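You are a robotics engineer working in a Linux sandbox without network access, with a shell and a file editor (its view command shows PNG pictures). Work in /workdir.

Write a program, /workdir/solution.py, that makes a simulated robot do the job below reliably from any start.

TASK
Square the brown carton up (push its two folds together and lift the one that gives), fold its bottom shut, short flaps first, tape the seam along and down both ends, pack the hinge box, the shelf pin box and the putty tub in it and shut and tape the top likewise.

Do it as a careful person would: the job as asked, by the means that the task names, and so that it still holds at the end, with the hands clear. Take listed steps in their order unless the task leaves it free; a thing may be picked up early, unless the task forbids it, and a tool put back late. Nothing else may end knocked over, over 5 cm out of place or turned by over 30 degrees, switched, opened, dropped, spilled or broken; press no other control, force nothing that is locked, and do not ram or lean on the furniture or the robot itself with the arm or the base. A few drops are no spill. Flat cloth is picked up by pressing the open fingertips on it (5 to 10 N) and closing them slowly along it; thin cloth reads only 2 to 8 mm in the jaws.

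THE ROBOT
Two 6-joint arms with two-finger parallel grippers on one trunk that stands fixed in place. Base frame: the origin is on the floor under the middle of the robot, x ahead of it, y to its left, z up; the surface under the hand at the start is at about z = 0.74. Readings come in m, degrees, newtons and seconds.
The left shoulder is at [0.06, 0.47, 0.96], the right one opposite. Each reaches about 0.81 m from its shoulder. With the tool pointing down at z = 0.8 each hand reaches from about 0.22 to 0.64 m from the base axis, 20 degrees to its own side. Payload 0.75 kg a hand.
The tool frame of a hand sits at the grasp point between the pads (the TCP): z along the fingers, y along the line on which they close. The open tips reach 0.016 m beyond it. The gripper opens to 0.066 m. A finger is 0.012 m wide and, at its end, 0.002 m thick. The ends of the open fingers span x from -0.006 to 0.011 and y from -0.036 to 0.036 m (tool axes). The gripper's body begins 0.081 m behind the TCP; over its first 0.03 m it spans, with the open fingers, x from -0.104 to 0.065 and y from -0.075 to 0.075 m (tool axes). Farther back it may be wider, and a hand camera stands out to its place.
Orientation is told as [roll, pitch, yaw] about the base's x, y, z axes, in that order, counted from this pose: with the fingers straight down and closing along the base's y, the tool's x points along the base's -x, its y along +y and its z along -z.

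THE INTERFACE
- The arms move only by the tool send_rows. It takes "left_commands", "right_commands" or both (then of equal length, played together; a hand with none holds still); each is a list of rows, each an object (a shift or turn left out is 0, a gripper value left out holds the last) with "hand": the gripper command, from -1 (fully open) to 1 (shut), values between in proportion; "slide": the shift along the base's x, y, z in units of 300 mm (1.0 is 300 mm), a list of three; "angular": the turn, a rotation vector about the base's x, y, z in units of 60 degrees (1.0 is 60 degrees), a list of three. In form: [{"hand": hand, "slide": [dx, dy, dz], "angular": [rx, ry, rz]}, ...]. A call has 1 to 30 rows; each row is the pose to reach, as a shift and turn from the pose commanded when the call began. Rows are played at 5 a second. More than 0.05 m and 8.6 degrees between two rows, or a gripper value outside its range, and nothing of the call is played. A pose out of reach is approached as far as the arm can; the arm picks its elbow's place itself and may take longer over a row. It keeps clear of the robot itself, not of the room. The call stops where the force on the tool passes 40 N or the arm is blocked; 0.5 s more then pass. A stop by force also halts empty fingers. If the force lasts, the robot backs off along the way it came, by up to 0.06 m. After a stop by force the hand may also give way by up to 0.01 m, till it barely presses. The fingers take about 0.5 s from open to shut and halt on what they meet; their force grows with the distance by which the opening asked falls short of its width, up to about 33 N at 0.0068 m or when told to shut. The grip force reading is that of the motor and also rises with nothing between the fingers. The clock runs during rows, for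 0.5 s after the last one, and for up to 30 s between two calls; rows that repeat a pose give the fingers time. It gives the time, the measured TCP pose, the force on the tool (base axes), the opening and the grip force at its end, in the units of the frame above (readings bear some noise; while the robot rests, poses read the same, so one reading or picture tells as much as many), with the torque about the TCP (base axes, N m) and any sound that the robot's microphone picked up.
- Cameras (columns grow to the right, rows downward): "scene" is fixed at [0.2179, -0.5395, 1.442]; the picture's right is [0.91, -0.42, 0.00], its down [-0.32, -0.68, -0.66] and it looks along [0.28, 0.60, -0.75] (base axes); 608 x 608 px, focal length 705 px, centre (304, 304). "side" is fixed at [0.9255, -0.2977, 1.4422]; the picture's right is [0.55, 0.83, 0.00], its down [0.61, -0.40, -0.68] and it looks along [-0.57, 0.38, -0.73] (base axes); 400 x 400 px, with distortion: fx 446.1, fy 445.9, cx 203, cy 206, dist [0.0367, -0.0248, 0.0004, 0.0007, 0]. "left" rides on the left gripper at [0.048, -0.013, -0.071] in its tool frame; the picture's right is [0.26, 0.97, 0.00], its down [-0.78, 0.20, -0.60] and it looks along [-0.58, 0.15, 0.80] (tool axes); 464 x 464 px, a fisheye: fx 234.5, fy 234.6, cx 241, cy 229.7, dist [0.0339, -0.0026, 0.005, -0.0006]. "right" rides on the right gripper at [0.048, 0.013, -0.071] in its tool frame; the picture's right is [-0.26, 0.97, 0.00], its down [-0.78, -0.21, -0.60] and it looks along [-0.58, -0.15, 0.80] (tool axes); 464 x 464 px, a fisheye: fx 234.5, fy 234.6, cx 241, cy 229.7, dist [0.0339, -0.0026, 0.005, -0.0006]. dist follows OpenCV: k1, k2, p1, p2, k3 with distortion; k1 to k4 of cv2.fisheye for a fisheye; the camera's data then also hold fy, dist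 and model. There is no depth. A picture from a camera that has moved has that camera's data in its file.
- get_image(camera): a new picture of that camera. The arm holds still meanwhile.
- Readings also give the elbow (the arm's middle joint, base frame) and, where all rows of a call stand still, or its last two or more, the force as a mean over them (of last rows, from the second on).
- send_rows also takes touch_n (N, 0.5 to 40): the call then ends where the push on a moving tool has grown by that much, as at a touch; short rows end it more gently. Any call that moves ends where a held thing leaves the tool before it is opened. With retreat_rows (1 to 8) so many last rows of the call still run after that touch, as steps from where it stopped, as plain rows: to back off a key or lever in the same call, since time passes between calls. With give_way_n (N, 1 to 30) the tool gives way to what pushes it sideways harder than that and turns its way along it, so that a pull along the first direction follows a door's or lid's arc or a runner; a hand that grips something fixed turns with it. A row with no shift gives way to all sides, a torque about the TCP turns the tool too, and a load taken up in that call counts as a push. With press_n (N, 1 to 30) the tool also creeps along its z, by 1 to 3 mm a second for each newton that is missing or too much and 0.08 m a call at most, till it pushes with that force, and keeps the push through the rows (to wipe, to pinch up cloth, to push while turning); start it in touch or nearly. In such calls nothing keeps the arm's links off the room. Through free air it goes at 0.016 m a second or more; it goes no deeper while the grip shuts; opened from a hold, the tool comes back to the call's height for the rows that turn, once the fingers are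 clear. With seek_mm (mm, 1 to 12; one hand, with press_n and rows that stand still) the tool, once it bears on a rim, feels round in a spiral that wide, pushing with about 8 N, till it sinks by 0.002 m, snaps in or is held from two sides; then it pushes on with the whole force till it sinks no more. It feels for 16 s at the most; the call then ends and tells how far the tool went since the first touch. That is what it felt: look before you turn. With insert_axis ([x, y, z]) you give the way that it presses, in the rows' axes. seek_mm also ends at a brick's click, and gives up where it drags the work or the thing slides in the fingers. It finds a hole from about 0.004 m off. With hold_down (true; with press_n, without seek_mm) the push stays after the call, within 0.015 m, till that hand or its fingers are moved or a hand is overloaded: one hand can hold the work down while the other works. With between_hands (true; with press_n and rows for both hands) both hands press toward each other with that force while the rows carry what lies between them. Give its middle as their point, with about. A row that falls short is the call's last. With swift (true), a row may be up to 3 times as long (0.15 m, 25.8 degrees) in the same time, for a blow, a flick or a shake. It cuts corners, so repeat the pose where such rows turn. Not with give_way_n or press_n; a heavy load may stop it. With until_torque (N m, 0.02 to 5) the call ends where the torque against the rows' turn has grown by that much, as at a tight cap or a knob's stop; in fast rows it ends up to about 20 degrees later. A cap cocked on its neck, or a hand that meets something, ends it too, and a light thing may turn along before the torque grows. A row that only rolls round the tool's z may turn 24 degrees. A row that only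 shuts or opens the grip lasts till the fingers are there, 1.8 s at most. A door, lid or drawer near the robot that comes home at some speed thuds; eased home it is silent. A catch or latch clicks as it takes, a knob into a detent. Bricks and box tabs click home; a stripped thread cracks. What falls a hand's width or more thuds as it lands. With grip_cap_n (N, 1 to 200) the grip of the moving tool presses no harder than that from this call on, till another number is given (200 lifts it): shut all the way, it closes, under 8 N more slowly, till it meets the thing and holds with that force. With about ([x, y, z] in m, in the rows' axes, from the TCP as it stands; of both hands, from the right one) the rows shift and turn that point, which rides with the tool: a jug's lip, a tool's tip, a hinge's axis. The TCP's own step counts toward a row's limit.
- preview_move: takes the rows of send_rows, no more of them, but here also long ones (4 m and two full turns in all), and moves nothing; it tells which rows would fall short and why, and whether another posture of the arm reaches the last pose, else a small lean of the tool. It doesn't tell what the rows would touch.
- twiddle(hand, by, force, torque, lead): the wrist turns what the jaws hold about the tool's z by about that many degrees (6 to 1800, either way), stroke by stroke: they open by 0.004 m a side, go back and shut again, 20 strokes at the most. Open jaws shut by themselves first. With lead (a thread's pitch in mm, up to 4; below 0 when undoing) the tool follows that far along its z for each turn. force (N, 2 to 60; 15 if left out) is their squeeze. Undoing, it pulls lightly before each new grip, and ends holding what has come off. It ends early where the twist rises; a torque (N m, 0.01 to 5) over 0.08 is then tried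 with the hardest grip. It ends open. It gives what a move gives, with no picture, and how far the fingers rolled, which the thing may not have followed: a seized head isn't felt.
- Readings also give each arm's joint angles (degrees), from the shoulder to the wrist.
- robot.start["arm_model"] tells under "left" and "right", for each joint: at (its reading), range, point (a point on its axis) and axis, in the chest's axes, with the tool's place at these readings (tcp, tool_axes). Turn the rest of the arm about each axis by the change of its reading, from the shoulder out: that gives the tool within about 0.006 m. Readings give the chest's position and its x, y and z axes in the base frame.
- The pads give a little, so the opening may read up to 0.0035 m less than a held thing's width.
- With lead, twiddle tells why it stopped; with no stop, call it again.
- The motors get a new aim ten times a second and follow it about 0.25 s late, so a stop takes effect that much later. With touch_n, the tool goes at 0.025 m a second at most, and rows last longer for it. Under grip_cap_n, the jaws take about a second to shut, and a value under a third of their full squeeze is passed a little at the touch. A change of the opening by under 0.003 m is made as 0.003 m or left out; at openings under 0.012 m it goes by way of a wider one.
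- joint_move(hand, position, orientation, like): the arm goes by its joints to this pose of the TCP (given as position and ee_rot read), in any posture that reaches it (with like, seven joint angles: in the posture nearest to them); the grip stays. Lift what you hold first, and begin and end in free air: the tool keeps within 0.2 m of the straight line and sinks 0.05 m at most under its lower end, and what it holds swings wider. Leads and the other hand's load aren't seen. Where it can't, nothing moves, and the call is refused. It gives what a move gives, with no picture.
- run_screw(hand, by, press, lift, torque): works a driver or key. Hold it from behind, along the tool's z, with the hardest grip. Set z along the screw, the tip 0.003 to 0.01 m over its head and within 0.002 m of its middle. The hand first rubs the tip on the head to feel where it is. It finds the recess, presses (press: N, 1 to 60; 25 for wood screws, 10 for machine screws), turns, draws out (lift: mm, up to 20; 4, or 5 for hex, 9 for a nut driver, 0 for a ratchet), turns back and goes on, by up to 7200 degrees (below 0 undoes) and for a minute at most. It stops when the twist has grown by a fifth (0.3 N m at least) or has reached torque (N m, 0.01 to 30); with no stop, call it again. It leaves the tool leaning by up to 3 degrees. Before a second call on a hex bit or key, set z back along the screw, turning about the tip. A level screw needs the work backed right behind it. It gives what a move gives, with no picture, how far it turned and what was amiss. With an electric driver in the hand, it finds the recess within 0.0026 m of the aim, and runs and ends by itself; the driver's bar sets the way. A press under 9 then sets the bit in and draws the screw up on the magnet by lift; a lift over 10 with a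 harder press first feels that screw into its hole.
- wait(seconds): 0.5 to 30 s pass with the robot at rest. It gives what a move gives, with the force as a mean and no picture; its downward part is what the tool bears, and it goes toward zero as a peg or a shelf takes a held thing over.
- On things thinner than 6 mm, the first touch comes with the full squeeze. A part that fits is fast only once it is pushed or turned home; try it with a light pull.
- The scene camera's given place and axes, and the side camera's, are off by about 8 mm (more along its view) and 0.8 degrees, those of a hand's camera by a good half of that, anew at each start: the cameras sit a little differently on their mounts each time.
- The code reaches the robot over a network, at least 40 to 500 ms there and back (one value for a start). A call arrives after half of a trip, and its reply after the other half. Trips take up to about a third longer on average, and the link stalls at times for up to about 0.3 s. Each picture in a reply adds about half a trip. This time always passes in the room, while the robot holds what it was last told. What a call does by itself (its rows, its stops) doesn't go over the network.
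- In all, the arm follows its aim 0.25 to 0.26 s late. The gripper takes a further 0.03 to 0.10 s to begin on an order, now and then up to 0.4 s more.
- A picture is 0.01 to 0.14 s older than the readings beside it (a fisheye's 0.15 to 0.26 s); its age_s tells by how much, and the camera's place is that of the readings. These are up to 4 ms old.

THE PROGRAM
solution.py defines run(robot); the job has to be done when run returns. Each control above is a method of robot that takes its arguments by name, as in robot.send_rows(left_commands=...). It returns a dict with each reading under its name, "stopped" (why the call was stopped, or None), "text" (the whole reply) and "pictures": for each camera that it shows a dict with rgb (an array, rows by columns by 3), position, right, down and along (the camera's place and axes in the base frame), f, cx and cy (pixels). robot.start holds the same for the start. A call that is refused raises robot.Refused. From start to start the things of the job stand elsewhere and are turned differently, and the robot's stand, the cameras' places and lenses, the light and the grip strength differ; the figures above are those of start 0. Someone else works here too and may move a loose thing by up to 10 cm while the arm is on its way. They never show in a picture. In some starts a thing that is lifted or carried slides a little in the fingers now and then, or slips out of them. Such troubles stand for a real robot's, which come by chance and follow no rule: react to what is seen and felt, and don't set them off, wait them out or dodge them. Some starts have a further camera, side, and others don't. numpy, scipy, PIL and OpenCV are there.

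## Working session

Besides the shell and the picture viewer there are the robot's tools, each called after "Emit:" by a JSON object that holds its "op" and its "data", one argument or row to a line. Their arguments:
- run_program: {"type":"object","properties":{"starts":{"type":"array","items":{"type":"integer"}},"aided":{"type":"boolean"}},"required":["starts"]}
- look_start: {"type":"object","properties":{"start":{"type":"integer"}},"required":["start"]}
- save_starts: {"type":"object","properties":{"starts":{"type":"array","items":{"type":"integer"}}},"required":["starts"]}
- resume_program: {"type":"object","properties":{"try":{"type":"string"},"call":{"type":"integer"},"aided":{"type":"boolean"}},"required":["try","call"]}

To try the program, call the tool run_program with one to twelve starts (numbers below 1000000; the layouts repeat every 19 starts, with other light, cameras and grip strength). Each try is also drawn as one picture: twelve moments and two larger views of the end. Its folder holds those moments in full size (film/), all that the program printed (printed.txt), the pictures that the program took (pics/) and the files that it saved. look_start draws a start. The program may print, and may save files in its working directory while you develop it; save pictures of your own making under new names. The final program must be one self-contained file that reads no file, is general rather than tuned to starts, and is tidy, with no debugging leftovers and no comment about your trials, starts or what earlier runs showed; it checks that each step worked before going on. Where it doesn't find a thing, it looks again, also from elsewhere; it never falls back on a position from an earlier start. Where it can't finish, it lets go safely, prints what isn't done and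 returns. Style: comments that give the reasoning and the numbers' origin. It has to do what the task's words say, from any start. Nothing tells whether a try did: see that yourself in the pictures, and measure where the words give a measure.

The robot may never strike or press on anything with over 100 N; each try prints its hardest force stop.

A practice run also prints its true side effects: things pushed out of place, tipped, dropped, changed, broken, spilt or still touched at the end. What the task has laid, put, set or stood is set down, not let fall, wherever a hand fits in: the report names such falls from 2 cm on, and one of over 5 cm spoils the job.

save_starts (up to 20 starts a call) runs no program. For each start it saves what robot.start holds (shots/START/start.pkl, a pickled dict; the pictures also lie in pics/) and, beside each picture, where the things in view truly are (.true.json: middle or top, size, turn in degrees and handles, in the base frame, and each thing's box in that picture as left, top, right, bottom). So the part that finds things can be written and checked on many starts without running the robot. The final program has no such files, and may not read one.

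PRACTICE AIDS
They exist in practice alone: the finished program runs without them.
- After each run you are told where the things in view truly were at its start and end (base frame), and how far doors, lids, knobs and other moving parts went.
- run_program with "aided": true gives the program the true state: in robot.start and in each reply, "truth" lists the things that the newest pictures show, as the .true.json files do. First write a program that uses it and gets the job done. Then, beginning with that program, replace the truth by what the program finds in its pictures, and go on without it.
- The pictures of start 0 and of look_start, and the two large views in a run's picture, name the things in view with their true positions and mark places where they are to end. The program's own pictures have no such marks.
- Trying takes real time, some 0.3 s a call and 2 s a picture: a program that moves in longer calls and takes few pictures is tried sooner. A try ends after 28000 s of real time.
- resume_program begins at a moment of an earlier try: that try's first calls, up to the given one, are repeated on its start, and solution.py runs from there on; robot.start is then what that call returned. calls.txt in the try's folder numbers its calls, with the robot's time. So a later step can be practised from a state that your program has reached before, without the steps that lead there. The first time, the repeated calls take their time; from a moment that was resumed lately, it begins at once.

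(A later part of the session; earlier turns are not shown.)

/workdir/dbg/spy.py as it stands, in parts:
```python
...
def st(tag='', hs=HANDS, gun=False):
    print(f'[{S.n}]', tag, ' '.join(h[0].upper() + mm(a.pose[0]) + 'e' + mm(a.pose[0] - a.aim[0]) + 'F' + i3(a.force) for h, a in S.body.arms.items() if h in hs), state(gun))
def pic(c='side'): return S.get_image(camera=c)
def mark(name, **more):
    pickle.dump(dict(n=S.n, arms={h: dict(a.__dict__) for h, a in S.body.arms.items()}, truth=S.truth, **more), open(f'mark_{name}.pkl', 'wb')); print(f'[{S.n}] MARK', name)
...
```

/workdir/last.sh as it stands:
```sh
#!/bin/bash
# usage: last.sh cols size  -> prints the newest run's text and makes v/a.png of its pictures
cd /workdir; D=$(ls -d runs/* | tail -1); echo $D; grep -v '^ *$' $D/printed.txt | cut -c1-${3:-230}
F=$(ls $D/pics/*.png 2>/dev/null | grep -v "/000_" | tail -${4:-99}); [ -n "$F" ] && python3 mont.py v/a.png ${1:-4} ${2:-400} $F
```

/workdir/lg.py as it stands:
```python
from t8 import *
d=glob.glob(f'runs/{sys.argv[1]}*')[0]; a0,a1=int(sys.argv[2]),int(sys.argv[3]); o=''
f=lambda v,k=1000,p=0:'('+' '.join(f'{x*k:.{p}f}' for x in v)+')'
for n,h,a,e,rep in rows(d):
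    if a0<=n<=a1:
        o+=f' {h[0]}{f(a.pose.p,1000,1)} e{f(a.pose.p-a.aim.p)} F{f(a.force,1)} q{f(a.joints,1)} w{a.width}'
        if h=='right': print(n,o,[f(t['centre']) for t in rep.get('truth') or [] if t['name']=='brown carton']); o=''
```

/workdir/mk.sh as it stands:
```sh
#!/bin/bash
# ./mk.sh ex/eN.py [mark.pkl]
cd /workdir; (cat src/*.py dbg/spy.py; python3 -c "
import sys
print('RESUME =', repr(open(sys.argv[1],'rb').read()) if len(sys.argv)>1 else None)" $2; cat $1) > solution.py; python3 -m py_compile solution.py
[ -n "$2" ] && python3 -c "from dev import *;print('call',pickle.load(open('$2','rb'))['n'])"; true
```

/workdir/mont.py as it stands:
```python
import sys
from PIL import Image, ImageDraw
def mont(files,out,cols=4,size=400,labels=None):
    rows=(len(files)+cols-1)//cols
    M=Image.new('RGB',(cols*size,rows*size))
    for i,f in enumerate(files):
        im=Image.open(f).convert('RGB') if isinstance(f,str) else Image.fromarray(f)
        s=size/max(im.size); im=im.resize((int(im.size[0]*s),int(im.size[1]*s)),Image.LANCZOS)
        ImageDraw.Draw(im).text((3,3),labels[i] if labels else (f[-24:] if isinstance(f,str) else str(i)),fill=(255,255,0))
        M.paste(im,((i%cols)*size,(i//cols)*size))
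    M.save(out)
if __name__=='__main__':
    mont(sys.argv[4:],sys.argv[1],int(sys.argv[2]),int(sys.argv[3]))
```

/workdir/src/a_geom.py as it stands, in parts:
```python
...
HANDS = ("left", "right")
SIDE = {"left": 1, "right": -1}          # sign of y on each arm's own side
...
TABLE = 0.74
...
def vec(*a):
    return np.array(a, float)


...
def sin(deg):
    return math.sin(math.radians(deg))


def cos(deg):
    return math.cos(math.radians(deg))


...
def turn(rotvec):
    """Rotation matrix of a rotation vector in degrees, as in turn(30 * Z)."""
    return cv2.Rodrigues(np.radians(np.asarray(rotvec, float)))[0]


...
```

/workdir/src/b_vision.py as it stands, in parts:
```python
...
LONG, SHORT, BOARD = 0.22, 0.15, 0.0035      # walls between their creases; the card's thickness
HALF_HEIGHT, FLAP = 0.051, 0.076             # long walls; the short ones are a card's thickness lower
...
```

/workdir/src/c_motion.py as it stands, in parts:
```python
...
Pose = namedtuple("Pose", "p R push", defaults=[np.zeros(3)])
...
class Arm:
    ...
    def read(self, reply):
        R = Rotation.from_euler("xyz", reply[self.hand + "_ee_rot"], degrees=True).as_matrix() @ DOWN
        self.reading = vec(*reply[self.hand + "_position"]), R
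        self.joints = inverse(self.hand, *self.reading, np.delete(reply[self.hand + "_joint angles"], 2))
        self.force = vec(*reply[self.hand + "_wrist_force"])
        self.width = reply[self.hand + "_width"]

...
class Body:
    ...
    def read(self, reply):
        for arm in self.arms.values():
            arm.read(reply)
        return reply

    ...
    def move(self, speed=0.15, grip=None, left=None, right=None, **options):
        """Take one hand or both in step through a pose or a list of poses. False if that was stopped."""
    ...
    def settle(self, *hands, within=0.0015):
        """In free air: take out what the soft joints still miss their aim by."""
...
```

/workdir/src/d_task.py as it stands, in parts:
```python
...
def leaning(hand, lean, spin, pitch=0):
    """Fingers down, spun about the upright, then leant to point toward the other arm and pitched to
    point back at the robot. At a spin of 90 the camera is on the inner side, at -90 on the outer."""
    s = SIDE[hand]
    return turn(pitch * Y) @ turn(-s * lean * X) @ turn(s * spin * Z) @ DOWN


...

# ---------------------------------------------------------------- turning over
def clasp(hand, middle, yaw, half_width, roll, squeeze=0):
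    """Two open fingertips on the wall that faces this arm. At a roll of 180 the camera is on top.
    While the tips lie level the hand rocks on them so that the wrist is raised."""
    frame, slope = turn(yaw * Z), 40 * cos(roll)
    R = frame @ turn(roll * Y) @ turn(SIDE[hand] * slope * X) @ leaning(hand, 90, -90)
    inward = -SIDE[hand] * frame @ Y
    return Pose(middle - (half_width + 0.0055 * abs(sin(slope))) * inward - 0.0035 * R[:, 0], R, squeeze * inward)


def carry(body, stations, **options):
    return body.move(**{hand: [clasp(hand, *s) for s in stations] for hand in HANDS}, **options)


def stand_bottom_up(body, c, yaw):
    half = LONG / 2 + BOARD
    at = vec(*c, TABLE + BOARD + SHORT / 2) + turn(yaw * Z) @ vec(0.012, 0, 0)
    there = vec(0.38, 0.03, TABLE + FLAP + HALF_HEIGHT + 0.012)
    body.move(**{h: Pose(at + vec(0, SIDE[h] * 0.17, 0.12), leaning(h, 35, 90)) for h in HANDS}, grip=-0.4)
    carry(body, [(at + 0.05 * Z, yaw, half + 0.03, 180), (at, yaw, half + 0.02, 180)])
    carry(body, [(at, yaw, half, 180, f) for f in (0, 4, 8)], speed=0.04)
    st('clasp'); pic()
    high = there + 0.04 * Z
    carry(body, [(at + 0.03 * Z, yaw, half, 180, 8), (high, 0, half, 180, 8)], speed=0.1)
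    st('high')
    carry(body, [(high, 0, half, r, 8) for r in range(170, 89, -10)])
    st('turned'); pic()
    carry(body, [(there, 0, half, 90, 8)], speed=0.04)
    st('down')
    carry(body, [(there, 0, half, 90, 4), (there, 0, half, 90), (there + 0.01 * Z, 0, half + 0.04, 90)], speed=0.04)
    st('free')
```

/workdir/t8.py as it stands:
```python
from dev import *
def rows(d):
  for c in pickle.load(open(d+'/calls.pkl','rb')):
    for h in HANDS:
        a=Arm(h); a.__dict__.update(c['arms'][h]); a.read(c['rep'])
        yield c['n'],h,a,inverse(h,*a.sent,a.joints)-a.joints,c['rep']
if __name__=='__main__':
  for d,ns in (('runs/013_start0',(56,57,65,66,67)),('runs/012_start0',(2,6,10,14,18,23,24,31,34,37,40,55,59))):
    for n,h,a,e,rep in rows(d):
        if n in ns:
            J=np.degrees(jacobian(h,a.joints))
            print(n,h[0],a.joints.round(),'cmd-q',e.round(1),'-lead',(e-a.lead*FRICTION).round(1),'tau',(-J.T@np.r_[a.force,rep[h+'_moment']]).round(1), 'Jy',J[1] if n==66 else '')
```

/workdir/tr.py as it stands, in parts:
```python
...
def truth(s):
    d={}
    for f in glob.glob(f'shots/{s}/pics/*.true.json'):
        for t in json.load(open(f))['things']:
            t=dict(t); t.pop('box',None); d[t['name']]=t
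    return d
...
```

Emit:
{"op": "resume_program", "data": {
  "try": "019_start0",
  "call": 73,
  "aided": true
}}

```text
start 0: the program ran to its end; ended at 296 s after 13 calls; force stops 0; side effects: none; picture: runs/021_start0/film.png
truly, at the start (base frame, m): brown carton middle [0.38, -0.095, 0.742], turned 90.0 degrees; hinge box middle [0.45, 0.378, 0.77], turned -94.0 degrees; brown carton inside top [0.425, -0.095, 0.818], turned 90.0 degrees; shelf pin box middle [0.36, 0.38, 0.767], turned -86.0 degrees; putty tub middle [0.275, 0.381, 0.772], turned -91.0 degrees; brown carton front top flap middle [0.291, -0.095, 0.742], turned to 0.0 degrees (shut 90.0, open 0.0); brown carton back top flap middle [0.291, 0.055, 0.751], turned to 0.0 degrees (shut 90.0, open 0.0); brown carton left top flap middle [0.295, -0.13, 0.748], turned to 0.0 degrees (shut 90.0, open 0.0); brown carton back wall middle [0.38, 0.055, 0.751], turned to 178.0 degrees (shut 90.0, open 0.0); brown carton left wall middle [0.38, -0.13, 0.748], turned to 2.0 degrees (shut 90.0, open 0.0); returns board middle [0.365, 0.379, 0.746], turned -91.0 degrees; brown carton right top flap middle [0.295, 0.09, 0.744], turned to -0.0 degrees (shut 90.0, open 0.0); brown carton left bottom flap middle [0.465, -0.13, 0.748], turned to 0.0 degrees (shut 90.0, open 0.0); brown carton front bottom flap middle [0.469, -0.095, 0.742], turned to 0.0 degrees (shut 90.0, open 0.0); brown carton back bottom flap middle [0.469, 0.055, 0.751], turned to 0.0 degrees (shut 90.0, open 0.0); red tape gun middle [0.384, -0.331, 0.769], turned 11.0 degrees
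truly, at the end (base frame, m): brown carton middle [0.419, 0.153, 0.742], turned 85.0 degrees; hinge box middle [0.45, 0.378, 0.77], turned -94.0 degrees; shelf pin box middle [0.36, 0.38, 0.767], turned -86.0 degrees; putty tub middle [0.275, 0.381, 0.772], turned -91.0 degrees; brown carton back wall middle [0.419, 0.147, 0.895], turned to 87.7 degrees (shut 90.0, open 0.0); brown carton back top flap middle [0.33, 0.156, 0.895], turned to 0.0 degrees (shut 90.0, open 0.0); brown carton back bottom flap middle [0.507, 0.139, 0.895], turned to 0.0 degrees (shut 90.0, open 0.0); brown carton right wall middle [0.43, 0.262, 0.819], turned to 92.3 degrees (shut 90.0, open 0.0); brown carton right top flap middle [0.345, 0.27, 0.819], turned to 0.0 degrees (shut 90.0, open 0.0); brown carton left wall middle [0.408, 0.039, 0.819], turned to 92.3 degrees (shut 90.0, open 0.0); brown carton right bottom flap middle [0.514, 0.254, 0.819], turned to 0.0 degrees (shut 90.0, open 0.0); brown carton left top flap middle [0.324, 0.047, 0.819], turned to -0.0 degrees (shut 90.0, open 0.0); brown carton left bottom flap middle [0.493, 0.031, 0.819], turned to -0.0 degrees (shut 90.0, open 0.0); brown carton front top flap middle [0.331, 0.162, 0.742], turned to 0.1 degrees (shut 90.0, open 0.0); brown carton front bottom flap middle [0.508, 0.145, 0.742], turned to 0.0 degrees (shut 90.0, open 0.0); red tape gun middle [0.384, -0.331, 0.769], turned 11.0 degrees
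truly, parts that move: brown carton front top flap turns from 90 (shut) to 0 (open) degrees: 0 at the start, 0 to 0.1 on the way, 0.1 at the end; brown carton back top flap turns from 90 (shut) to 0 (open) degrees: 0 at the start, 0 to 0 on the way, 0 at the end; brown carton left top flap turns from 90 (shut) to 0 (open) degrees: 0 at the start, 0 to 0 on the way, -0 at the end; brown carton back wall turns from 90 (shut) to 0 (open) degrees: 178 at the start, 45 to 178 on the way, 87.7 at the end; brown carton left wall turns from 90 (shut) to 0 (open) degrees: 2 at the start, 2 to 135 on the way, 92.3 at the end; brown carton right top flap turns from 90 (shut) to 0 (open) degrees: -0 at the start, -0 to -0 on the way, 0 at the end; brown carton left bottom flap turns from 90 (shut) to 0 (open) degrees: 0 at the start, 0 to 0 on the way, -0 at the end; brown carton front bottom flap turns from 90 (shut) to 0 (open) degrees: 0 at the start, 0 to 0 on the way, 0 at the end
```

```bash
cd /workdir && ./last.sh 3 400 200 | grep -v "^{"; python3 lg.py 021 73 80
```

```text
runs/021_start0
[76] clasp L(406 185 816)e(2 -0 0)F(-3 8 2) R(401 -53 816)e(1 0 -0)F(-4 -11 2) W=91 carton(390 66 742) y89.0 t0
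[78] high L(369 136 916)e(-11 -13 0)F(-0 1 -4) R(367 -77 919)e(-13 12 2)F(4 4 -3) W=93 carton(388 57 742) y90.0 t0
[79] turned L(366 126 926)e(-17 -18 7)F(-7 -0 10) R(371 -72 921)e(-12 12 2)F(-3 -1 3) W=103 carton(405 65 742) y84.0 t0
[81] down L(375 133 883)e(-8 -11 4)F(-4 2 5) R(374 -73 880)e(-10 10 1)F(-4 -3 5) W=135 carton(421 134 742) y84.0 t0
[82] free L(383 182 891)e(-1 -2 2)F(4 -2 -3) R(384 -125 888)e(1 -1 -1)F(3 1 -5) W=127 carton(423 154 742) y83.0 t0
[86] MARK up
74  l(401.3 236.2 937.7) e(-1 0 -1) F(-1 -0 1) q(18 6 111 40 56 89) w0.0458 r(401.9 -102.3 938.1) e(-0 2 -0) F(-5 -3 -0) q(35 16 96 37 51 106) w0.0456 ['(390 66 742)']
75  l(404.1 205.1 816.5) e(-0 0 1) F(-3 1 2) q(16 27 118 75 48 48) w0.0458 r(399.8 -73.1 814.6) e(0 0 -1) F(-4 -2 3) q(34 32 107 83 38 57) w0.0456 ['(390 66 742)']
76  l(405.8 184.7 815.9) e(2 -0 0) F(-3 8 2) q(19 28 117 77 47 49) w0.0458 r(400.5 -53.1 815.6) e(1 0 -0) F(-4 -11 2) q(36 34 104 82 36 61) w0.0456 ['(390 66 742)']
78  l(368.8 136.2 916.5) e(-11 -13 0) F(-0 1 -4) q(28 12 117 68 47 71) w0.0458 r(366.5 -76.9 918.7) e(-13 12 2) F(4 4 -3) q(35 16 110 68 43 77) w0.0456 ['(388 57 742)']
79  l(366.1 125.9 926.5) e(-17 -18 7) F(-7 -0 10) q(22 30 122 108 80 -61) w0.0445 r(371.3 -71.8 920.9) e(-12 12 2) F(-3 -1 3) q(29 33 117 115 75 -62) w0.0456 ['(405 65 742)']
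```

View /workdir/runs/021_start0/film.png

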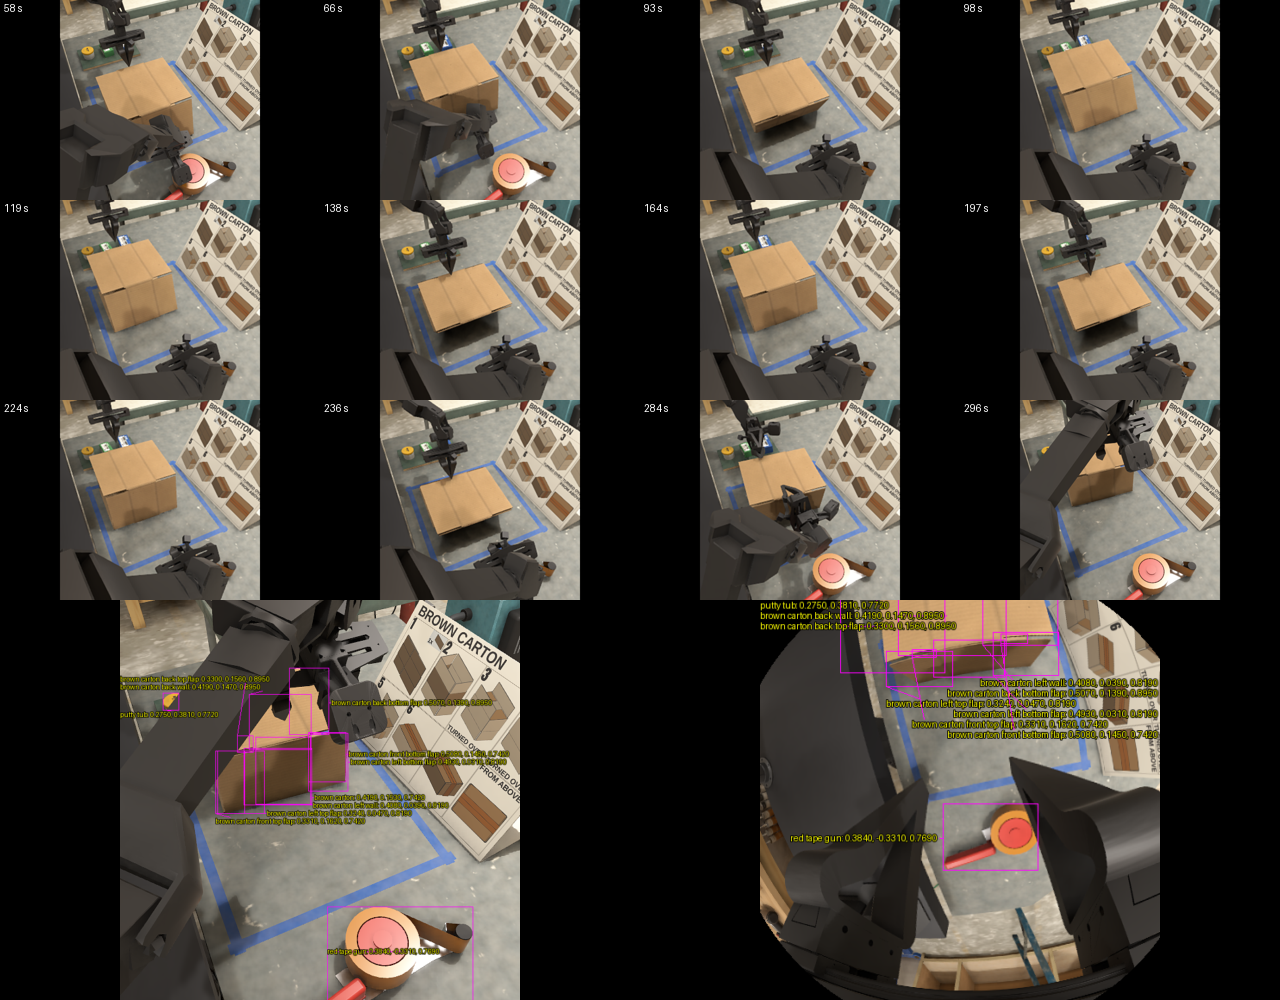

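```bash
cd /workdir && cat > ex/f7.py <<'EOF'
def main(b):
    t=S.truth['brown carton']; c=t['centre'][:2]; yaw=t['yaw']-90
    half = LONG / 2 + BOARD
    at = vec(*c, TABLE + BOARD + SHORT / 2) + turn(yaw * Z) @ vec(0.0, 0, 0)
    b.move(**{h: Pose(at + vec(0, SIDE[h] * 0.17, 0.12), leaning(h, 35, 90)) for h in HANDS}, grip=-0.4)
    carry(b, [(at + 0.05 * Z, yaw, half + 0.03, 180), (at, yaw, half + 0.02, 180)])
    for F in (8,16):
        carry(b, [(at, yaw, half, 180, f) for f in (0, 4, F)], speed=0.04); st('clasp')
        for dz in (.004,.008,.016,.03):
            carry(b,[(at+dz*Z,yaw,half,180,F)],speed=.03); st(dz)
        pic(); pic('left'); S.wait(seconds=3); st('wait')
        carry(b,[(at,yaw,half,180,F)],speed=.03); st('down')
        carry(b,[(at,yaw,half+.02,180,0)],speed=.03); st('free')
EOF
./mk.sh ex/f7.py runs/019_start0/mark_b.pkl
```

```text
call 73
```

Emit:
{"op": "resume_program", "data": {
  "try": "019_start0",
  "call": 73,
  "aided": true
}}

```text
start 0: the program ran to its end; ended at 302 s after 22 calls; force stops 0; side effects: none; picture: runs/022_start0/film.png
truly, at the start (base frame, m): brown carton middle [0.38, -0.095, 0.742], turned 90.0 degrees; hinge box middle [0.45, 0.378, 0.77], turned -94.0 degrees; brown carton inside top [0.425, -0.095, 0.818], turned 90.0 degrees; shelf pin box middle [0.36, 0.38, 0.767], turned -86.0 degrees; putty tub middle [0.275, 0.381, 0.772], turned -91.0 degrees; brown carton front top flap middle [0.291, -0.095, 0.742], turned to 0.0 degrees (shut 90.0, open 0.0); brown carton back top flap middle [0.291, 0.055, 0.751], turned to 0.0 degrees (shut 90.0, open 0.0); brown carton left top flap middle [0.295, -0.13, 0.748], turned to 0.0 degrees (shut 90.0, open 0.0); brown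 carton back wall middle [0.38, 0.055, 0.751], turned to 178.0 degrees (shut 90.0, open 0.0); brown carton left wall middle [0.38, -0.13, 0.748], turned to 2.0 degrees (shut 90.0, open 0.0); returns board middle [0.365, 0.379, 0.746], turned -91.0 degrees; brown carton right top flap middle [0.295, 0.09, 0.744], turned to -0.0 degrees (shut 90.0, open 0.0); brown carton left bottom flap middle [0.465, -0.13, 0.748], turned to 0.0 degrees (shut 90.0, open 0.0); brown carton front bottom flap middle [0.469, -0.095, 0.742], turned to 0.0 degrees (shut 90.0, open 0.0); brown carton back bottom flap middle [0.469, 0.055, 0.751], turned to 0.0 degrees (shut 90.0, open 0.0); red tape gun middle [0.384, -0.331, 0.769], turned 11.0 degrees
truly, at the end (base frame, m): brown carton middle [0.394, 0.029, 0.742], turned 88.0 degrees; hinge box middle [0.45, 0.378, 0.77], turned -94.0 degrees; shelf pin box middle [0.36, 0.38, 0.767], turned -86.0 degrees; putty tub middle [0.275, 0.381, 0.772], turned -91.0 degrees; brown carton left wall middle [0.391, -0.052, 0.813], turned to 66.3 degrees (shut 90.0, open 0.0); brown carton right wall middle [0.399, 0.171, 0.812], turned to 66.3 degrees (shut 90.0, open 0.0); brown carton right top flap middle [0.314, 0.174, 0.811], turned to -0.0 degrees (shut 90.0, open 0.0); brown carton left top flap middle [0.306, -0.049, 0.813], turned to -0.0 degrees (shut 90.0, open 0.0); brown carton left bottom flap middle [0.476, -0.055, 0.813], turned to -0.0 degrees (shut 90.0, open 0.0); brown carton right bottom flap middle [0.484, 0.168, 0.811], turned to -0.0 degrees (shut 90.0, open 0.0); brown carton back wall middle [0.396, 0.089, 0.883], turned to 113.7 degrees (shut 90.0, open 0.0); brown carton back top flap middle [0.307, 0.093, 0.883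], turned to 0.0 degrees (shut 90.0, open 0.0); brown carton back bottom flap middle [0.485, 0.086, 0.883], turned to 0.0 degrees (shut 90.0, open 0.0); brown carton front top flap middle [0.305, 0.033, 0.742], turned to 0.0 degrees (shut 90.0, open 0.0); brown carton front bottom flap middle [0.483, 0.026, 0.742], turned to 0.0 degrees (shut 90.0, open 0.0); returns board middle [0.365, 0.379, 0.746], turned -91.0 degrees
truly, parts that move: brown carton front top flap turns from 90 (shut) to 0 (open) degrees: 0 at the start, 0 to 0 on the way, 0 at the end; brown carton back top flap turns from 90 (shut) to 0 (open) degrees: 0 at the start, 0 to 0 on the way, 0 at the end; brown carton left top flap turns from 90 (shut) to 0 (open) degrees: 0 at the start, 0 to 0 on the way, -0 at the end; brown carton back wall turns from 90 (shut) to 0 (open) degrees: 178 at the start, 88.1 to 178 on the way, 113.7 at the end; brown carton left wall turns from 90 (shut) to 0 (open) degrees: 2 at the start, 2 to 91.9 on the way, 66.3 at the end; brown carton right top flap turns from 90 (shut) to 0 (open) degrees: -0 at the start, -0 to -0 on the way, -0 at the end; brown carton left bottom flap turns from 90 (shut) to 0 (open) degrees: 0 at the start, 0 to 0 on the way, -0 at the end; brown carton front bottom flap turns from 90 (shut) to 0 (open) degrees: 0 at the start, 0 to 0 on the way, 0 at the end
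```

```bash
cd /workdir && ./last.sh 4 400 200
```

```text
runs/022_start0
[76] clasp L(392 185 815)e(0 -0 -0)F(-5 9 2) R(389 -53 815)e(1 0 -1)F(-4 -12 2) W=91 carton(391 66 742) y89.0 t0
[77] 0.004 L(392 185 818)e(0 -0 -2)F(2 7 -2) R(388 -53 817)e(-0 0 -3)F(0 -6 -4) W=91 carton(391 66 742) y89.0 t0
[78] 0.008 L(394 185 825)e(2 -1 1)F(3 7 -3) R(388 -53 819)e(0 0 -4)F(1 -8 -4) W=91 carton(391 66 742) y89.0 t0
[79] 0.016 L(394 185 834)e(1 -0 2)F(2 6 -3) R(387 -53 828)e(-1 0 -4)F(0 -7 -5) W=91 carton(391 67 742) y89.0 t0
[80] 0.03 L(392 185 845)e(-0 -0 -1)F(1 8 -4) R(388 -53 843)e(-0 0 -3)F(1 -7 -4) W=91 carton(391 67 742) y89.0 t0
[83] wait L(392 185 845)e(-0 -0 -1)F(1 8 -4) R(388 -53 843)e(-0 0 -3)F(1 -7 -4) W=91 carton(391 67 742) y89.0 t0
[84] down L(395 186 817)e(3 1 1)F(2 9 2) R(390 -52 818)e(2 2 3)F(1 -9 2) W=90 carton(390 66 742) y89.0 t0
[85] free L(393 205 814)e(0 0 -2)F(5 -2 -4) R(385 -72 813)e(-2 1 -3)F(5 3 -3) W=90 carton(390 66 742) y89.0 t0
[86] clasp L(394 185 815)e(2 0 -0)F(-3 17 1) R(387 -52 816)e(-1 1 0)F(-3 -17 2) W=90 carton(390 65 742) y89.0 t0
[87] 0.004 L(394 185 816)e(2 -0 -4)F(-1 15 -4) R(387 -52 816)e(-1 1 -4)F(2 -14 -4) W=90 carton(390 65 742) y89.0 t0
[88] 0.008 L(394 185 822)e(2 -0 -2)F(0 17 -4) R(388 -52 821)e(0 1 -3)F(3 -15 -5) W=90 carton(390 65 742) y89.0 t0
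[89] 0.016 L(393 185 830)e(1 -0 -2)F(0 15 -4) R(387 -53 829)e(-1 1 -3)F(-0 -14 -4) W=90 carton(391 65 742) y89.0 t0
[90] 0.03 L(393 185 845)e(1 -0 -1)F(0 15 -4) R(387 -53 843)e(-1 1 -3)F(-0 -14 -4) W=90 carton(391 65 742) y89.0 t0
[93] wait L(393 185 845)e(1 -0 -1)F(0 15 -4) R(387 -53 843)e(-1 1 -3)F(-0 -14 -4) W=90 carton(391 65 742) y89.0 t0
[94] down L(377 160 819)e(-15 -26 4)F(0 2 2) R(363 -30 822)e(-25 23 6)F(-2 -4 2) W=46 carton(391 48 784) y89.0 t23
[95] free L(391 205 816)e(-1 -0 1)F(4 -1 -4) R(386 -74 813)e(-1 -1 -3)F(3 3 -4) W=66 carton(394 29 742) y88.0 t0
```

```bash
cd /workdir && cat > ex/f7.py <<'EOF'
def main(b):
    half = LONG / 2 + BOARD
    def cl(hand, middle, yaw, half_width, slope, squeeze=0):
        frame = turn(yaw * Z)
        R = frame @ turn(SIDE[hand] * slope * X) @ leaning(hand, 90, -90)
        inward = -SIDE[hand] * frame @ Y
        return Pose(middle - (half_width + 0.0055 * abs(sin(slope))) * inward - 0.0035 * R[:, 0], R, squeeze * inward)
    def go(ss,**o): b.move(**{h:[cl(h,*s) for s in ss] for h in HANDS},**o)
    first=True
    for slope,g in ((40,-.4),(20,-.4),(20,1),(8,-.4),(0,-.4),(60,-.4)):
        t=S.truth['brown carton']; c=t['centre'][:2]; yaw=t['yaw']-90
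        at = vec(*c, .865)
        if first: b.move(**{h: Pose(at + vec(0, SIDE[h] * 0.17, 0.12), leaning(h, 35, 0)) for h in HANDS}); first=False
        go([(at, yaw, half + 0.02, slope)],grip=g)
        go([(at, yaw, half, slope, f) for f in (0, 3, 6)], speed=0.04)
        go([(at+.015*Z,yaw,half,slope,6)],speed=.03); st((slope,g))
        go([(at,yaw,half,slope,6),(at,yaw,half+.02,slope,0)],speed=.03)
EOF
./mk.sh ex/f7.py runs/019_start0/mark_b.pkl
```

```text
call 73
```

Emit:
{"op": "resume_program", "data": {
  "try": "019_start0",
  "call": 73,
  "aided": true
}}

```text
start 0: the program ran to its end; ended at 320 s after 25 calls; force stops 0; side effects: none; picture: runs/023_start0/film.png
truly, at the start (base frame, m): brown carton middle [0.38, -0.095, 0.742], turned 90.0 degrees; hinge box middle [0.45, 0.378, 0.77], turned -94.0 degrees; brown carton inside top [0.425, -0.095, 0.818], turned 90.0 degrees; shelf pin box middle [0.36, 0.38, 0.767], turned -86.0 degrees; putty tub middle [0.275, 0.381, 0.772], turned -91.0 degrees; brown carton front top flap middle [0.291, -0.095, 0.742], turned to 0.0 degrees (shut 90.0, open 0.0); brown carton back top flap middle [0.291, 0.055, 0.751], turned to 0.0 degrees (shut 90.0, open 0.0); brown carton left top flap middle [0.295, -0.13, 0.748], turned to 0.0 degrees (shut 90.0, open 0.0); brown carton back wall middle [0.38, 0.055, 0.751], turned to 178.0 degrees (shut 90.0, open 0.0); brown carton left wall middle [0.38, -0.13, 0.748], turned to 2.0 degrees (shut 90.0, open 0.0); returns board middle [0.365, 0.379, 0.746], turned -91.0 degrees; brown carton right top flap middle [0.295, 0.09, 0.744], turned to -0.0 degrees (shut 90.0, open 0.0); brown carton left bottom flap middle [0.465, -0.13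, 0.748], turned to 0.0 degrees (shut 90.0, open 0.0); brown carton front bottom flap middle [0.469, -0.095, 0.742], turned to 0.0 degrees (shut 90.0, open 0.0); brown carton back bottom flap middle [0.469, 0.055, 0.751], turned to 0.0 degrees (shut 90.0, open 0.0); red tape gun middle [0.384, -0.331, 0.769], turned 11.0 degrees
truly, at the end (base frame, m): brown carton middle [0.385, 0.058, 0.742], turned 88.0 degrees; hinge box middle [0.45, 0.378, 0.77], turned -94.0 degrees; shelf pin box middle [0.36, 0.38, 0.767], turned -86.0 degrees; putty tub middle [0.275, 0.381, 0.772], turned -91.0 degrees; brown carton left wall middle [0.381, -0.053, 0.819], turned to 89.6 degrees (shut 90.0, open 0.0); brown carton right wall middle [0.389, 0.17, 0.819], turned to 89.6 degrees (shut 90.0, open 0.0); brown carton left bottom flap middle [0.466, -0.056, 0.819], turned to -0.0 degrees (shut 90.0, open 0.0); brown carton right bottom flap middle [0.474, 0.167, 0.818], turned to 0.0 degrees (shut 90.0, open 0.0); brown carton left top flap middle [0.296, -0.05, 0.819], turned to -0.0 degrees (shut 90.0, open 0.0); brown carton right top flap middle [0.304, 0.173, 0.818], turned to 0.0 degrees (shut 90.0, open 0.0); brown carton back wall middle [0.385, 0.059, 0.895], turned to 90.4 degrees (shut 90.0, open 0.0); brown carton back bottom flap middle [0.474, 0.056, 0.895], turned to 0.0 degrees (shut 90.0, open 0.0); brown carton back top flap middle [0.296, 0.062, 0.895], turned to 0.0 degrees (shut 90.0, open 0.0); brown carton front bottom flap middle [0.474, 0.055, 0.742], turned to 0.1 degrees (shut 90.0, open 0.0); brown carton front top flap middle [0.296, 0.061, 0.742], turned to 0.2 degrees (shut 90.0, open 0.0); returns board middle [0.365, 0.379, 0.746], turned -91.0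 degrees
truly, parts that move: brown carton front top flap turns from 90 (shut) to 0 (open) degrees: 0 at the start, 0 to 0.2 on the way, 0.2 at the end; brown carton back top flap turns from 90 (shut) to 0 (open) degrees: 0 at the start, 0 to 0 on the way, 0 at the end; brown carton left top flap turns from 90 (shut) to 0 (open) degrees: 0 at the start, 0 to 0 on the way, -0 at the end; brown carton back wall turns from 90 (shut) to 0 (open) degrees: 178 at the start, 88.1 to 178 on the way, 90.4 at the end; brown carton left wall turns from 90 (shut) to 0 (open) degrees: 2 at the start, 2 to 91.9 on the way, 89.6 at the end; brown carton right top flap turns from 90 (shut) to 0 (open) degrees: -0 at the start, -0 to -0 on the way, 0 at the end; brown carton left bottom flap turns from 90 (shut) to 0 (open) degrees: 0 at the start, 0 to 0 on the way, -0 at the end; brown carton front bottom flap turns from 90 (shut) to 0 (open) degrees: 0 at the start, 0 to 0.1 on the way, 0.1 at the end
```

```bash
cd /workdir && ./last.sh 4 400 200
```

```text
runs/023_start0
[77] (40, -0.4) L(391 181 881)e(-1 0 -2)F(-1 6 -4) R(388 -49 880)e(0 -0 -2)F(1 -4 -4) W=91 carton(390 66 742) y89.0 t0
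[81] (20, -0.4) L(394 180 882)e(2 0 -1)F(3 6 -4) R(389 -48 880)e(1 1 -3)F(4 -5 -5) W=90 carton(390 66 742) y89.0 t0
[85] (20, 1) L(393 180 881)e(1 -1 -2)F(1 6 -4) R(389 -48 882)e(1 -0 -1)F(4 -3 -4) W=90 carton(390 66 742) y89.0 t0
[89] (8, -0.4) L(390 178 882)e(-2 -1 -2)F(4 4 -5) R(385 -49 878)e(-3 -0 -5)F(4 -3 -6) W=90 carton(386 65 754) y89.0 t1
[93] (0, -0.4) L(388 176 881)e(-1 -1 -2)F(3 4 -6) R(385 -50 878)e(-0 -1 -6)F(4 -3 -6) W=89 carton(386 63 753) y88.0 t1
[97] (60, -0.4) L(388 176 879)e(0 0 -2)F(1 5 -4) R(379 -55 877)e(-1 -0 -5)F(1 -6 -4) W=90 carton(385 58 742) y88.0 t0
```

```bash
cd /workdir; cat tr.py; cat > t9.py <<'EOF'
from dev import *
from tr import truth
for s in range(19):
    T=truth(s); g=T['red tape gun']; G=turn(g['yaw']*Z); o=vec(*g['centre'])-G@vec(.0931,.0176,0); roll=o+G@vec(.129,.027,0)
    out=[]
    for n in ('hinge box','shelf pin box','putty tub','returns board'):
        t=T.get(n)
        if not t: out.append('-'); continue
        e=abs(sin(t['yaw']))*t['size'][0]/2+abs(cos(t['yaw']))*t['size'][1]/2 if n!='putty tub' else .027
        out.append(f"({t['centre'][0]:.2f},{t['centre'][1]:.2f} y{t['yaw']:.0f} e{t['centre'][1]-e:.3f})")
    print(s,'fold',round(T['brown carton']['centre'][1]-.11,3),'roll x',round(roll[0],2),'edge',round(roll[1]+.055,3),*out)
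EOF
python3 t9.py
```

```text
import json,glob,pickle
def truth(s):
    d={}
    for f in glob.glob(f'shots/{s}/pics/*.true.json'):
        for t in json.load(open(f))['things']:
            t=dict(t); t.pop('box',None); d[t['name']]=t
    return d
if __name__=='__main__':
    for k,v in sorted(truth(0).items()): print(v)
    for s in range(19):
        d=truth(s); st=pickle.load(open(f'shots/{s}/start.pkl','rb'))
        print(s, list(st['pictures']), st['left_position'], st['right_position'], st['chest position'], st['pictures']['scene']['position'])
        for n in ['brown carton','brown carton inside','red tape gun','hinge box','shelf pin box','putty tub','returns board']:
            if n in d: print('   ',n,{k:v for k,v in d[n].items() if k not in('name','tilt')})
        print('    other', [n for n in d if not n.startswith('brown carton') and n not in ['red tape gun','hinge box','shelf pin box','putty tub','returns board']])
0 fold -0.205 roll x 0.42 edge -0.26 (0.45,0.38 y-94 e0.326) (0.36,0.38 y-86 e0.341) (0.28,0.38 y-91 e0.354) (0.36,0.38 y-91 e0.302)Traceback (most recent call last):
  File "/workdir/t9.py", line 11, in <module>
    print(s,'fold',round(T['brown carton']['centre'][1]-.11,3),'roll x',round(roll[0],2),'edge',round(roll[1]+.055,3),*out)
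                         ~^^^^^^^^^^^^^^^^
KeyError: 'brown carton'
```

```bash
cd /workdir && cat > t9.py <<'EOF'
from dev import *
from tr import truth
for s in range(19):
    T=truth(s); g=T.get('red tape gun'); roll=vec(9,9,9)
    if g: G=turn(g['yaw']*Z); o=vec(*g['centre'])-G@vec(.0931,.0176,0); roll=o+G@vec(.129,.027,0)
    out=[]
    for n in ('hinge box','shelf pin box','putty tub','returns board'):
        t=T.get(n)
        if not t: out.append('-'); continue
        e=abs(sin(t['yaw']))*t['size'][0]/2+abs(cos(t['yaw']))*t['size'][1]/2 if n!='putty tub' else .027
        out.append(f"({t['centre'][0]:.2f},{t['centre'][1]:.2f} y{t['yaw']:.0f} e{t['centre'][1]-e:.3f})")
    c=T.get('brown carton left wall') or T.get('brown carton left bottom flap') or T.get('brown carton left top flap')
    print(s,'fold',c and round(c['centre'][1]-.075,3),'roll x',round(roll[0],2),'edge',round(roll[1]+.055,3),*out)
EOF
python3 t9.py
```

```text
0 fold -0.205 roll x 0.42 edge -0.26 (0.45,0.38 y-94 e0.326) (0.36,0.38 y-86 e0.341) (0.28,0.38 y-91 e0.354) (0.36,0.38 y-91 e0.302)
1 fold -0.155 roll x 0.43 edge -0.191 (0.43,0.38 y-88 e0.332) (0.34,0.37 y-80 e0.333) (0.26,0.37 y-84 e0.339) (0.35,0.38 y-84 e0.286)
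2 fold -0.155 roll x 0.39 edge -0.191 (0.45,0.37 y-98 e0.314) (0.36,0.37 y-90 e0.336) (0.27,0.38 y-94 e0.352) (0.36,0.37 y-94 e0.289)
3 fold -0.184 roll x 9.0 edge 9.055 (0.47,0.41 y-76 e0.350) (0.38,0.38 y-68 e0.335) (0.30,0.35 y-73 e0.326) (0.39,0.38 y-73 e0.269)
4 fold -0.155 roll x 9.0 edge 9.055 (0.35,0.36 y107 e0.301) (0.44,0.39 y116 e0.344) (0.52,0.42 y111 e0.392) (0.43,0.39 y111 e0.268)
5 fold -0.238 roll x 0.47 edge -0.266 (0.45,0.32 y-87 e0.270) (0.36,0.31 y-79 e0.269) (0.28,0.30 y-83 e0.273) (0.36,0.31 y-83 e0.220)
6 fold -0.155 roll x 0.43 edge -0.205 (0.48,0.41 y-76 e0.350) (0.40,0.38 y-68 e0.335) (0.32,0.35 y-73 e0.326) (0.40,0.38 y-73 e0.269)
7 fold -0.255 roll x 9.0 edge 9.055 (0.56,0.33 y-91 e0.280) (0.47,0.33 y-83 e0.287) (0.39,0.32 y-88 e0.297) (0.48,0.33 y-88 e0.247)
8 fold -0.155 roll x 9.0 edge 9.055 (0.43,0.36 y-96 e0.311) (0.34,0.37 y-88 e0.328) (0.25,0.37 y-92 e0.343) (0.34,0.37 y-92 e0.286)
9 fold -0.155 roll x 9.0 edge 9.055 (0.52,0.41 y-86 e0.353) (0.43,0.39 y-78 e0.352) (0.35,0.38 y-82 e0.354) (0.44,0.39 y-82 e0.301)
10 fold -0.155 roll x 0.45 edge -0.219 (0.31,0.45 y59 e0.395) (0.39,0.41 y67 e0.367) (0.46,0.37 y63 e0.344) (0.38,0.41 y63 e0.284)
11 fold -0.155 roll x 0.45 edge -0.233 (0.32,0.44 y67 e0.380) (0.41,0.41 y75 e0.364) (0.49,0.38 y70 e0.351) (0.40,0.41 y70 e0.291)
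12 fold -0.255 roll x 9.0 edge 9.055 (0.39,0.34 y75 e0.288) (0.47,0.33 y83 e0.285) (0.56,0.31 y79 e0.282) (0.47,0.33 y79 e0.227)
13 fold -0.205 roll x 9.0 edge 9.055 (0.35,0.28 y180 e0.259) (0.34,0.38 y-172 e0.347) (0.34,0.46 y-177 e0.433) (0.34,0.37 y-177 e0.231)
14 fold -0.163 roll x 0.44 edge -0.235 (0.47,0.39 y-100 e0.331) (0.38,0.40 y-92 e0.357) (0.30,0.41 y-97 e0.378) (0.39,0.40 y-97 e0.304)
15 fold -0.205 roll x 9.0 edge 9.055 (0.46,0.35 y-100 e0.297) (0.37,0.36 y-92 e0.323) (0.29,0.37 y-97 e0.345) (0.38,0.36 y-97 e0.270)
16 fold -0.192 roll x 9.0 edge 9.055 (0.36,0.43 y73 e0.376) (0.45,0.41 y81 e0.369) (0.53,0.39 y76 e0.362) (0.44,0.41 y76 e0.306)
17 fold -0.205 roll x 0.41 edge -0.244 (0.34,0.35 y82 e0.293) (0.43,0.34 y90 e0.303) (0.51,0.33 y86 e0.307) (0.42,0.34 y86 e0.256)
18 fold -0.255 roll x 9.0 edge 9.055 (0.53,0.33 y-91 e0.277) (0.43,0.32 y-83 e0.283) (0.35,0.32 y-87 e0.292) (0.44,0.32 y-87 e0.241)
```

```bash
cd /workdir; python3 - <<'EOF'
s=open('src/d_task.py').read()
i=s.index('# ---------------------------------------------------------------- turning over')
s=s[:i]+'''# ---------------------------------------------------------------- turning over
def clasp(hand, middle, yaw, half_width, spin, squeeze=0):
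    """Two open fingertips end-on against the wall that faces this arm: only their ends grip on card."""
    frame = turn(yaw * Z)
    inward = -SIDE[hand] * frame @ Y
    return Pose(middle - half_width * inward, frame @ leaning(hand, 90, spin), squeeze * inward)


def carry(body, stations, **options):
    return body.move(**{hand: [clasp(hand, *s) for s in stations] for hand in HANDS}, **options)


def stand_bottom_up(body, c, yaw, y):
    half = LONG / 2 + BOARD
    at = vec(*c, TABLE + BOARD + SHORT / 2 + 0.03)
    there = vec(0.38 - 0.03, y, TABLE + FLAP + HALF_HEIGHT)
    body.move(**{h: Pose(at + vec(0, SIDE[h] * 0.16, 0.10), leaning(h, 35, 0)) for h in HANDS}, grip=-0.4)
    carry(body, [(at + 0.05 * Z, yaw, half + 0.03, 0), (at, yaw, half + 0.015, 0)])
    body.settle(*HANDS)
    carry(body, [(at, yaw, half, 0, f) for f in (0, 4, 8)], speed=0.04)
    st('clasp'); pic()
    high = there + 0.04 * Z
    carry(body, [(at + 0.03 * Z, yaw, half, 0, 8), (high + 0.02 * Z, 0, half, 0, 8)], speed=0.1)
    st('high')
    carry(body, [(high, 0, half, -90, 8)])
    st('turned'); pic()
    carry(body, [(there, 0, half, -90, 8)], speed=0.04)
    st('down')
    carry(body, [(there, 0, half, -90, 4), (there, 0, half, -90), (there + 0.01 * Z, 0, half + 0.04, -90)], speed=0.04)
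    st('free')


'''
open('src/d_task.py','w').write(s)
EOF
cat > ex/f6.py <<'EOF'
def main(b):
    t=S.truth['brown carton']; stand_bottom_up(b,t['centre'][:2],t['yaw']-90,.015); pic()
    b.move(**{h:[Pose(vec(.38,.015+SIDE[h]*.17,1.0),leaning(h,50,-90)),Pose(vec(.38,.015+SIDE[h]*.15,1.06),leaning(h,20,-90))] for h in HANDS}); pic('left'); pic('right'); mark('up')
    for t in S.truth.values():
        if 'bottom' in t['name']: print([v for k,v in t.items() if k in('name','centre','pivot','now','axis')])
EOF
./mk.sh ex/f6.py runs/019_start0/mark_b.pkl
```

```text
call 73
```

Emit:
{"op": "resume_program", "data": {
  "try": "019_start0",
  "call": 73,
  "aided": true
}}

```text
start 0: the program ran to its end; ended at 297 s after 14 calls; force stops 0; side effects: none; picture: runs/024_start0/film.png
truly, at the start (base frame, m): brown carton middle [0.38, -0.095, 0.742], turned 90.0 degrees; hinge box middle [0.45, 0.378, 0.77], turned -94.0 degrees; brown carton inside top [0.425, -0.095, 0.818], turned 90.0 degrees; shelf pin box middle [0.36, 0.38, 0.767], turned -86.0 degrees; putty tub middle [0.275, 0.381, 0.772], turned -91.0 degrees; brown carton front top flap middle [0.291, -0.095, 0.742], turned to 0.0 degrees (shut 90.0, open 0.0); brown carton back top flap middle [0.291, 0.055, 0.751], turned to 0.0 degrees (shut 90.0, open 0.0); brown carton left top flap middle [0.295, -0.13, 0.748], turned to 0.0 degrees (shut 90.0, open 0.0); brown carton back wall middle [0.38, 0.055, 0.751], turned to 178.0 degrees (shut 90.0, open 0.0); brown carton left wall middle [0.38, -0.13, 0.748], turned to 2.0 degrees (shut 90.0, open 0.0); returns board middle [0.365, 0.379, 0.746], turned -91.0 degrees; brown carton right top flap middle [0.295, 0.09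, 0.744], turned to -0.0 degrees (shut 90.0, open 0.0); brown carton left bottom flap middle [0.465, -0.13, 0.748], turned to 0.0 degrees (shut 90.0, open 0.0); brown carton front bottom flap middle [0.469, -0.095, 0.742], turned to 0.0 degrees (shut 90.0, open 0.0); brown carton back bottom flap middle [0.469, 0.055, 0.751], turned to 0.0 degrees (shut 90.0, open 0.0); red tape gun middle [0.384, -0.331, 0.769], turned 11.0 degrees
truly, at the end (base frame, m): brown carton middle [0.462, 0.012, 0.866], turned 90.0 degrees; hinge box middle [0.45, 0.378, 0.77], turned -94.0 degrees; brown carton inside top [0.386, 0.012, 0.911], turned 90.0 degrees; shelf pin box middle [0.36, 0.38, 0.767], turned -86.0 degrees; putty tub middle [0.275, 0.381, 0.772], turned -91.0 degrees; brown carton right bottom flap middle [0.385, 0.125, 0.951], turned to 0.0 degrees (shut 90.0, open 0.0); brown carton left bottom flap middle [0.386, -0.099, 0.951], turned to -0.0 degrees (shut 90.0, open 0.0); brown carton back bottom flap middle [0.309, 0.013, 0.955], turned to 0.0 degrees (shut 90.0, open 0.0); brown carton right wall middle [0.385, 0.125, 0.866], turned to 89.1 degrees (shut 90.0, open 0.0); brown carton front bottom flap middle [0.462, 0.012, 0.955], turned to 0.1 degrees (shut 90.0, open 0.0); brown carton left wall middle [0.386, -0.099, 0.866], turned to 89.1 degrees (shut 90.0, open 0.0); brown carton back wall middle [0.309, 0.013, 0.866], turned to 90.9 degrees (shut 90.0, open 0.0); brown carton right top flap middle [0.385, 0.125, 0.782], turned to 0.0 degrees (shut 90.0, open 0.0); brown carton left top flap middle [0.386, -0.099, 0.782], turned to -0.0 degrees (shut 90.0, open 0.0); brown carton back top flap middle [0.308, 0.013, 0.778], turned to -1.2 degrees (shut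 90.0, open 0.0); brown carton front top flap middle [0.461, 0.012, 0.778], turned to 1.5 degrees (shut 90.0, open 0.0)
truly, parts that move: brown carton front top flap turns from 90 (shut) to 0 (open) degrees: 0 at the start, 0 to 1.5 on the way, 1.5 at the end; brown carton back top flap turns from 90 (shut) to 0 (open) degrees: 0 at the start, -1.2 to 0 on the way, -1.2 at the end; brown carton left top flap turns from 90 (shut) to 0 (open) degrees: 0 at the start, 0 to 0 on the way, -0 at the end; brown carton back wall turns from 90 (shut) to 0 (open) degrees: 178 at the start, 88.1 to 178 on the way, 90.9 at the end; brown carton left wall turns from 90 (shut) to 0 (open) degrees: 2 at the start, 2 to 91.9 on the way, 89.1 at the end; brown carton right top flap turns from 90 (shut) to 0 (open) degrees: -0 at the start, -0 to -0 on the way, 0 at the end; brown carton left bottom flap turns from 90 (shut) to 0 (open) degrees: 0 at the start, 0 to 0 on the way, -0 at the end; brown carton front bottom flap turns from 90 (shut) to 0 (open) degrees: 0 at the start, 0 to 0.1 on the way, 0.1 at the end
```

```bash
cd /workdir && ./last.sh 3 400 200
```

```text
runs/024_start0
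[77] clasp L(393 180 848)e(1 0 -1)F(-3 10 3) R(390 -46 848)e(2 1 -0)F(-4 -11 4) W=90 carton(392 65 742) y89.0 t0
[79] high L(350 130 928)e(-0 1 1)F(4 5 -4) R(349 -97 924)e(-1 2 -3)F(4 -4 -6) W=89 carton(351 15 820) y89.0 t1
[80] turned L(350 128 907)e(0 -0 0)F(-2 9 2) R(352 -99 908)e(2 -0 1)F(-2 -10 2) W=89 carton(461 13 905) y90.0 t90
[82] down L(352 128 869)e(2 -1 2)F(-4 13 9) R(353 -99 871)e(3 -1 4)F(-3 -12 8) W=89 carton(462 12 866) y90.0 t90
[83] free L(351 166 877)e(1 -2 -0)F(3 -2 -6) R(352 -138 876)e(2 0 -1)F(3 2 -5) W=89 carton(462 12 866) y90.0 t90
[87] MARK up
['brown carton left bottom flap', [0.386, -0.099, 0.951], [-1.0, 0.01, 0.0], [0.386, -0.099, 0.913], -0.0]
['brown carton front bottom flap', [0.462, 0.012, 0.955], [0.01, -1.0, 0.0], [0.462, 0.012, 0.917], 0.1]
['brown carton back bottom flap', [0.309, 0.013, 0.955], [-0.01, 1.0, 0.0], [0.309, 0.013, 0.917], 0.0]
['brown carton right bottom flap', [0.385, 0.125, 0.951], [1.0, -0.01, 0.0], [0.385, 0.125, 0.913], 0.0]
```

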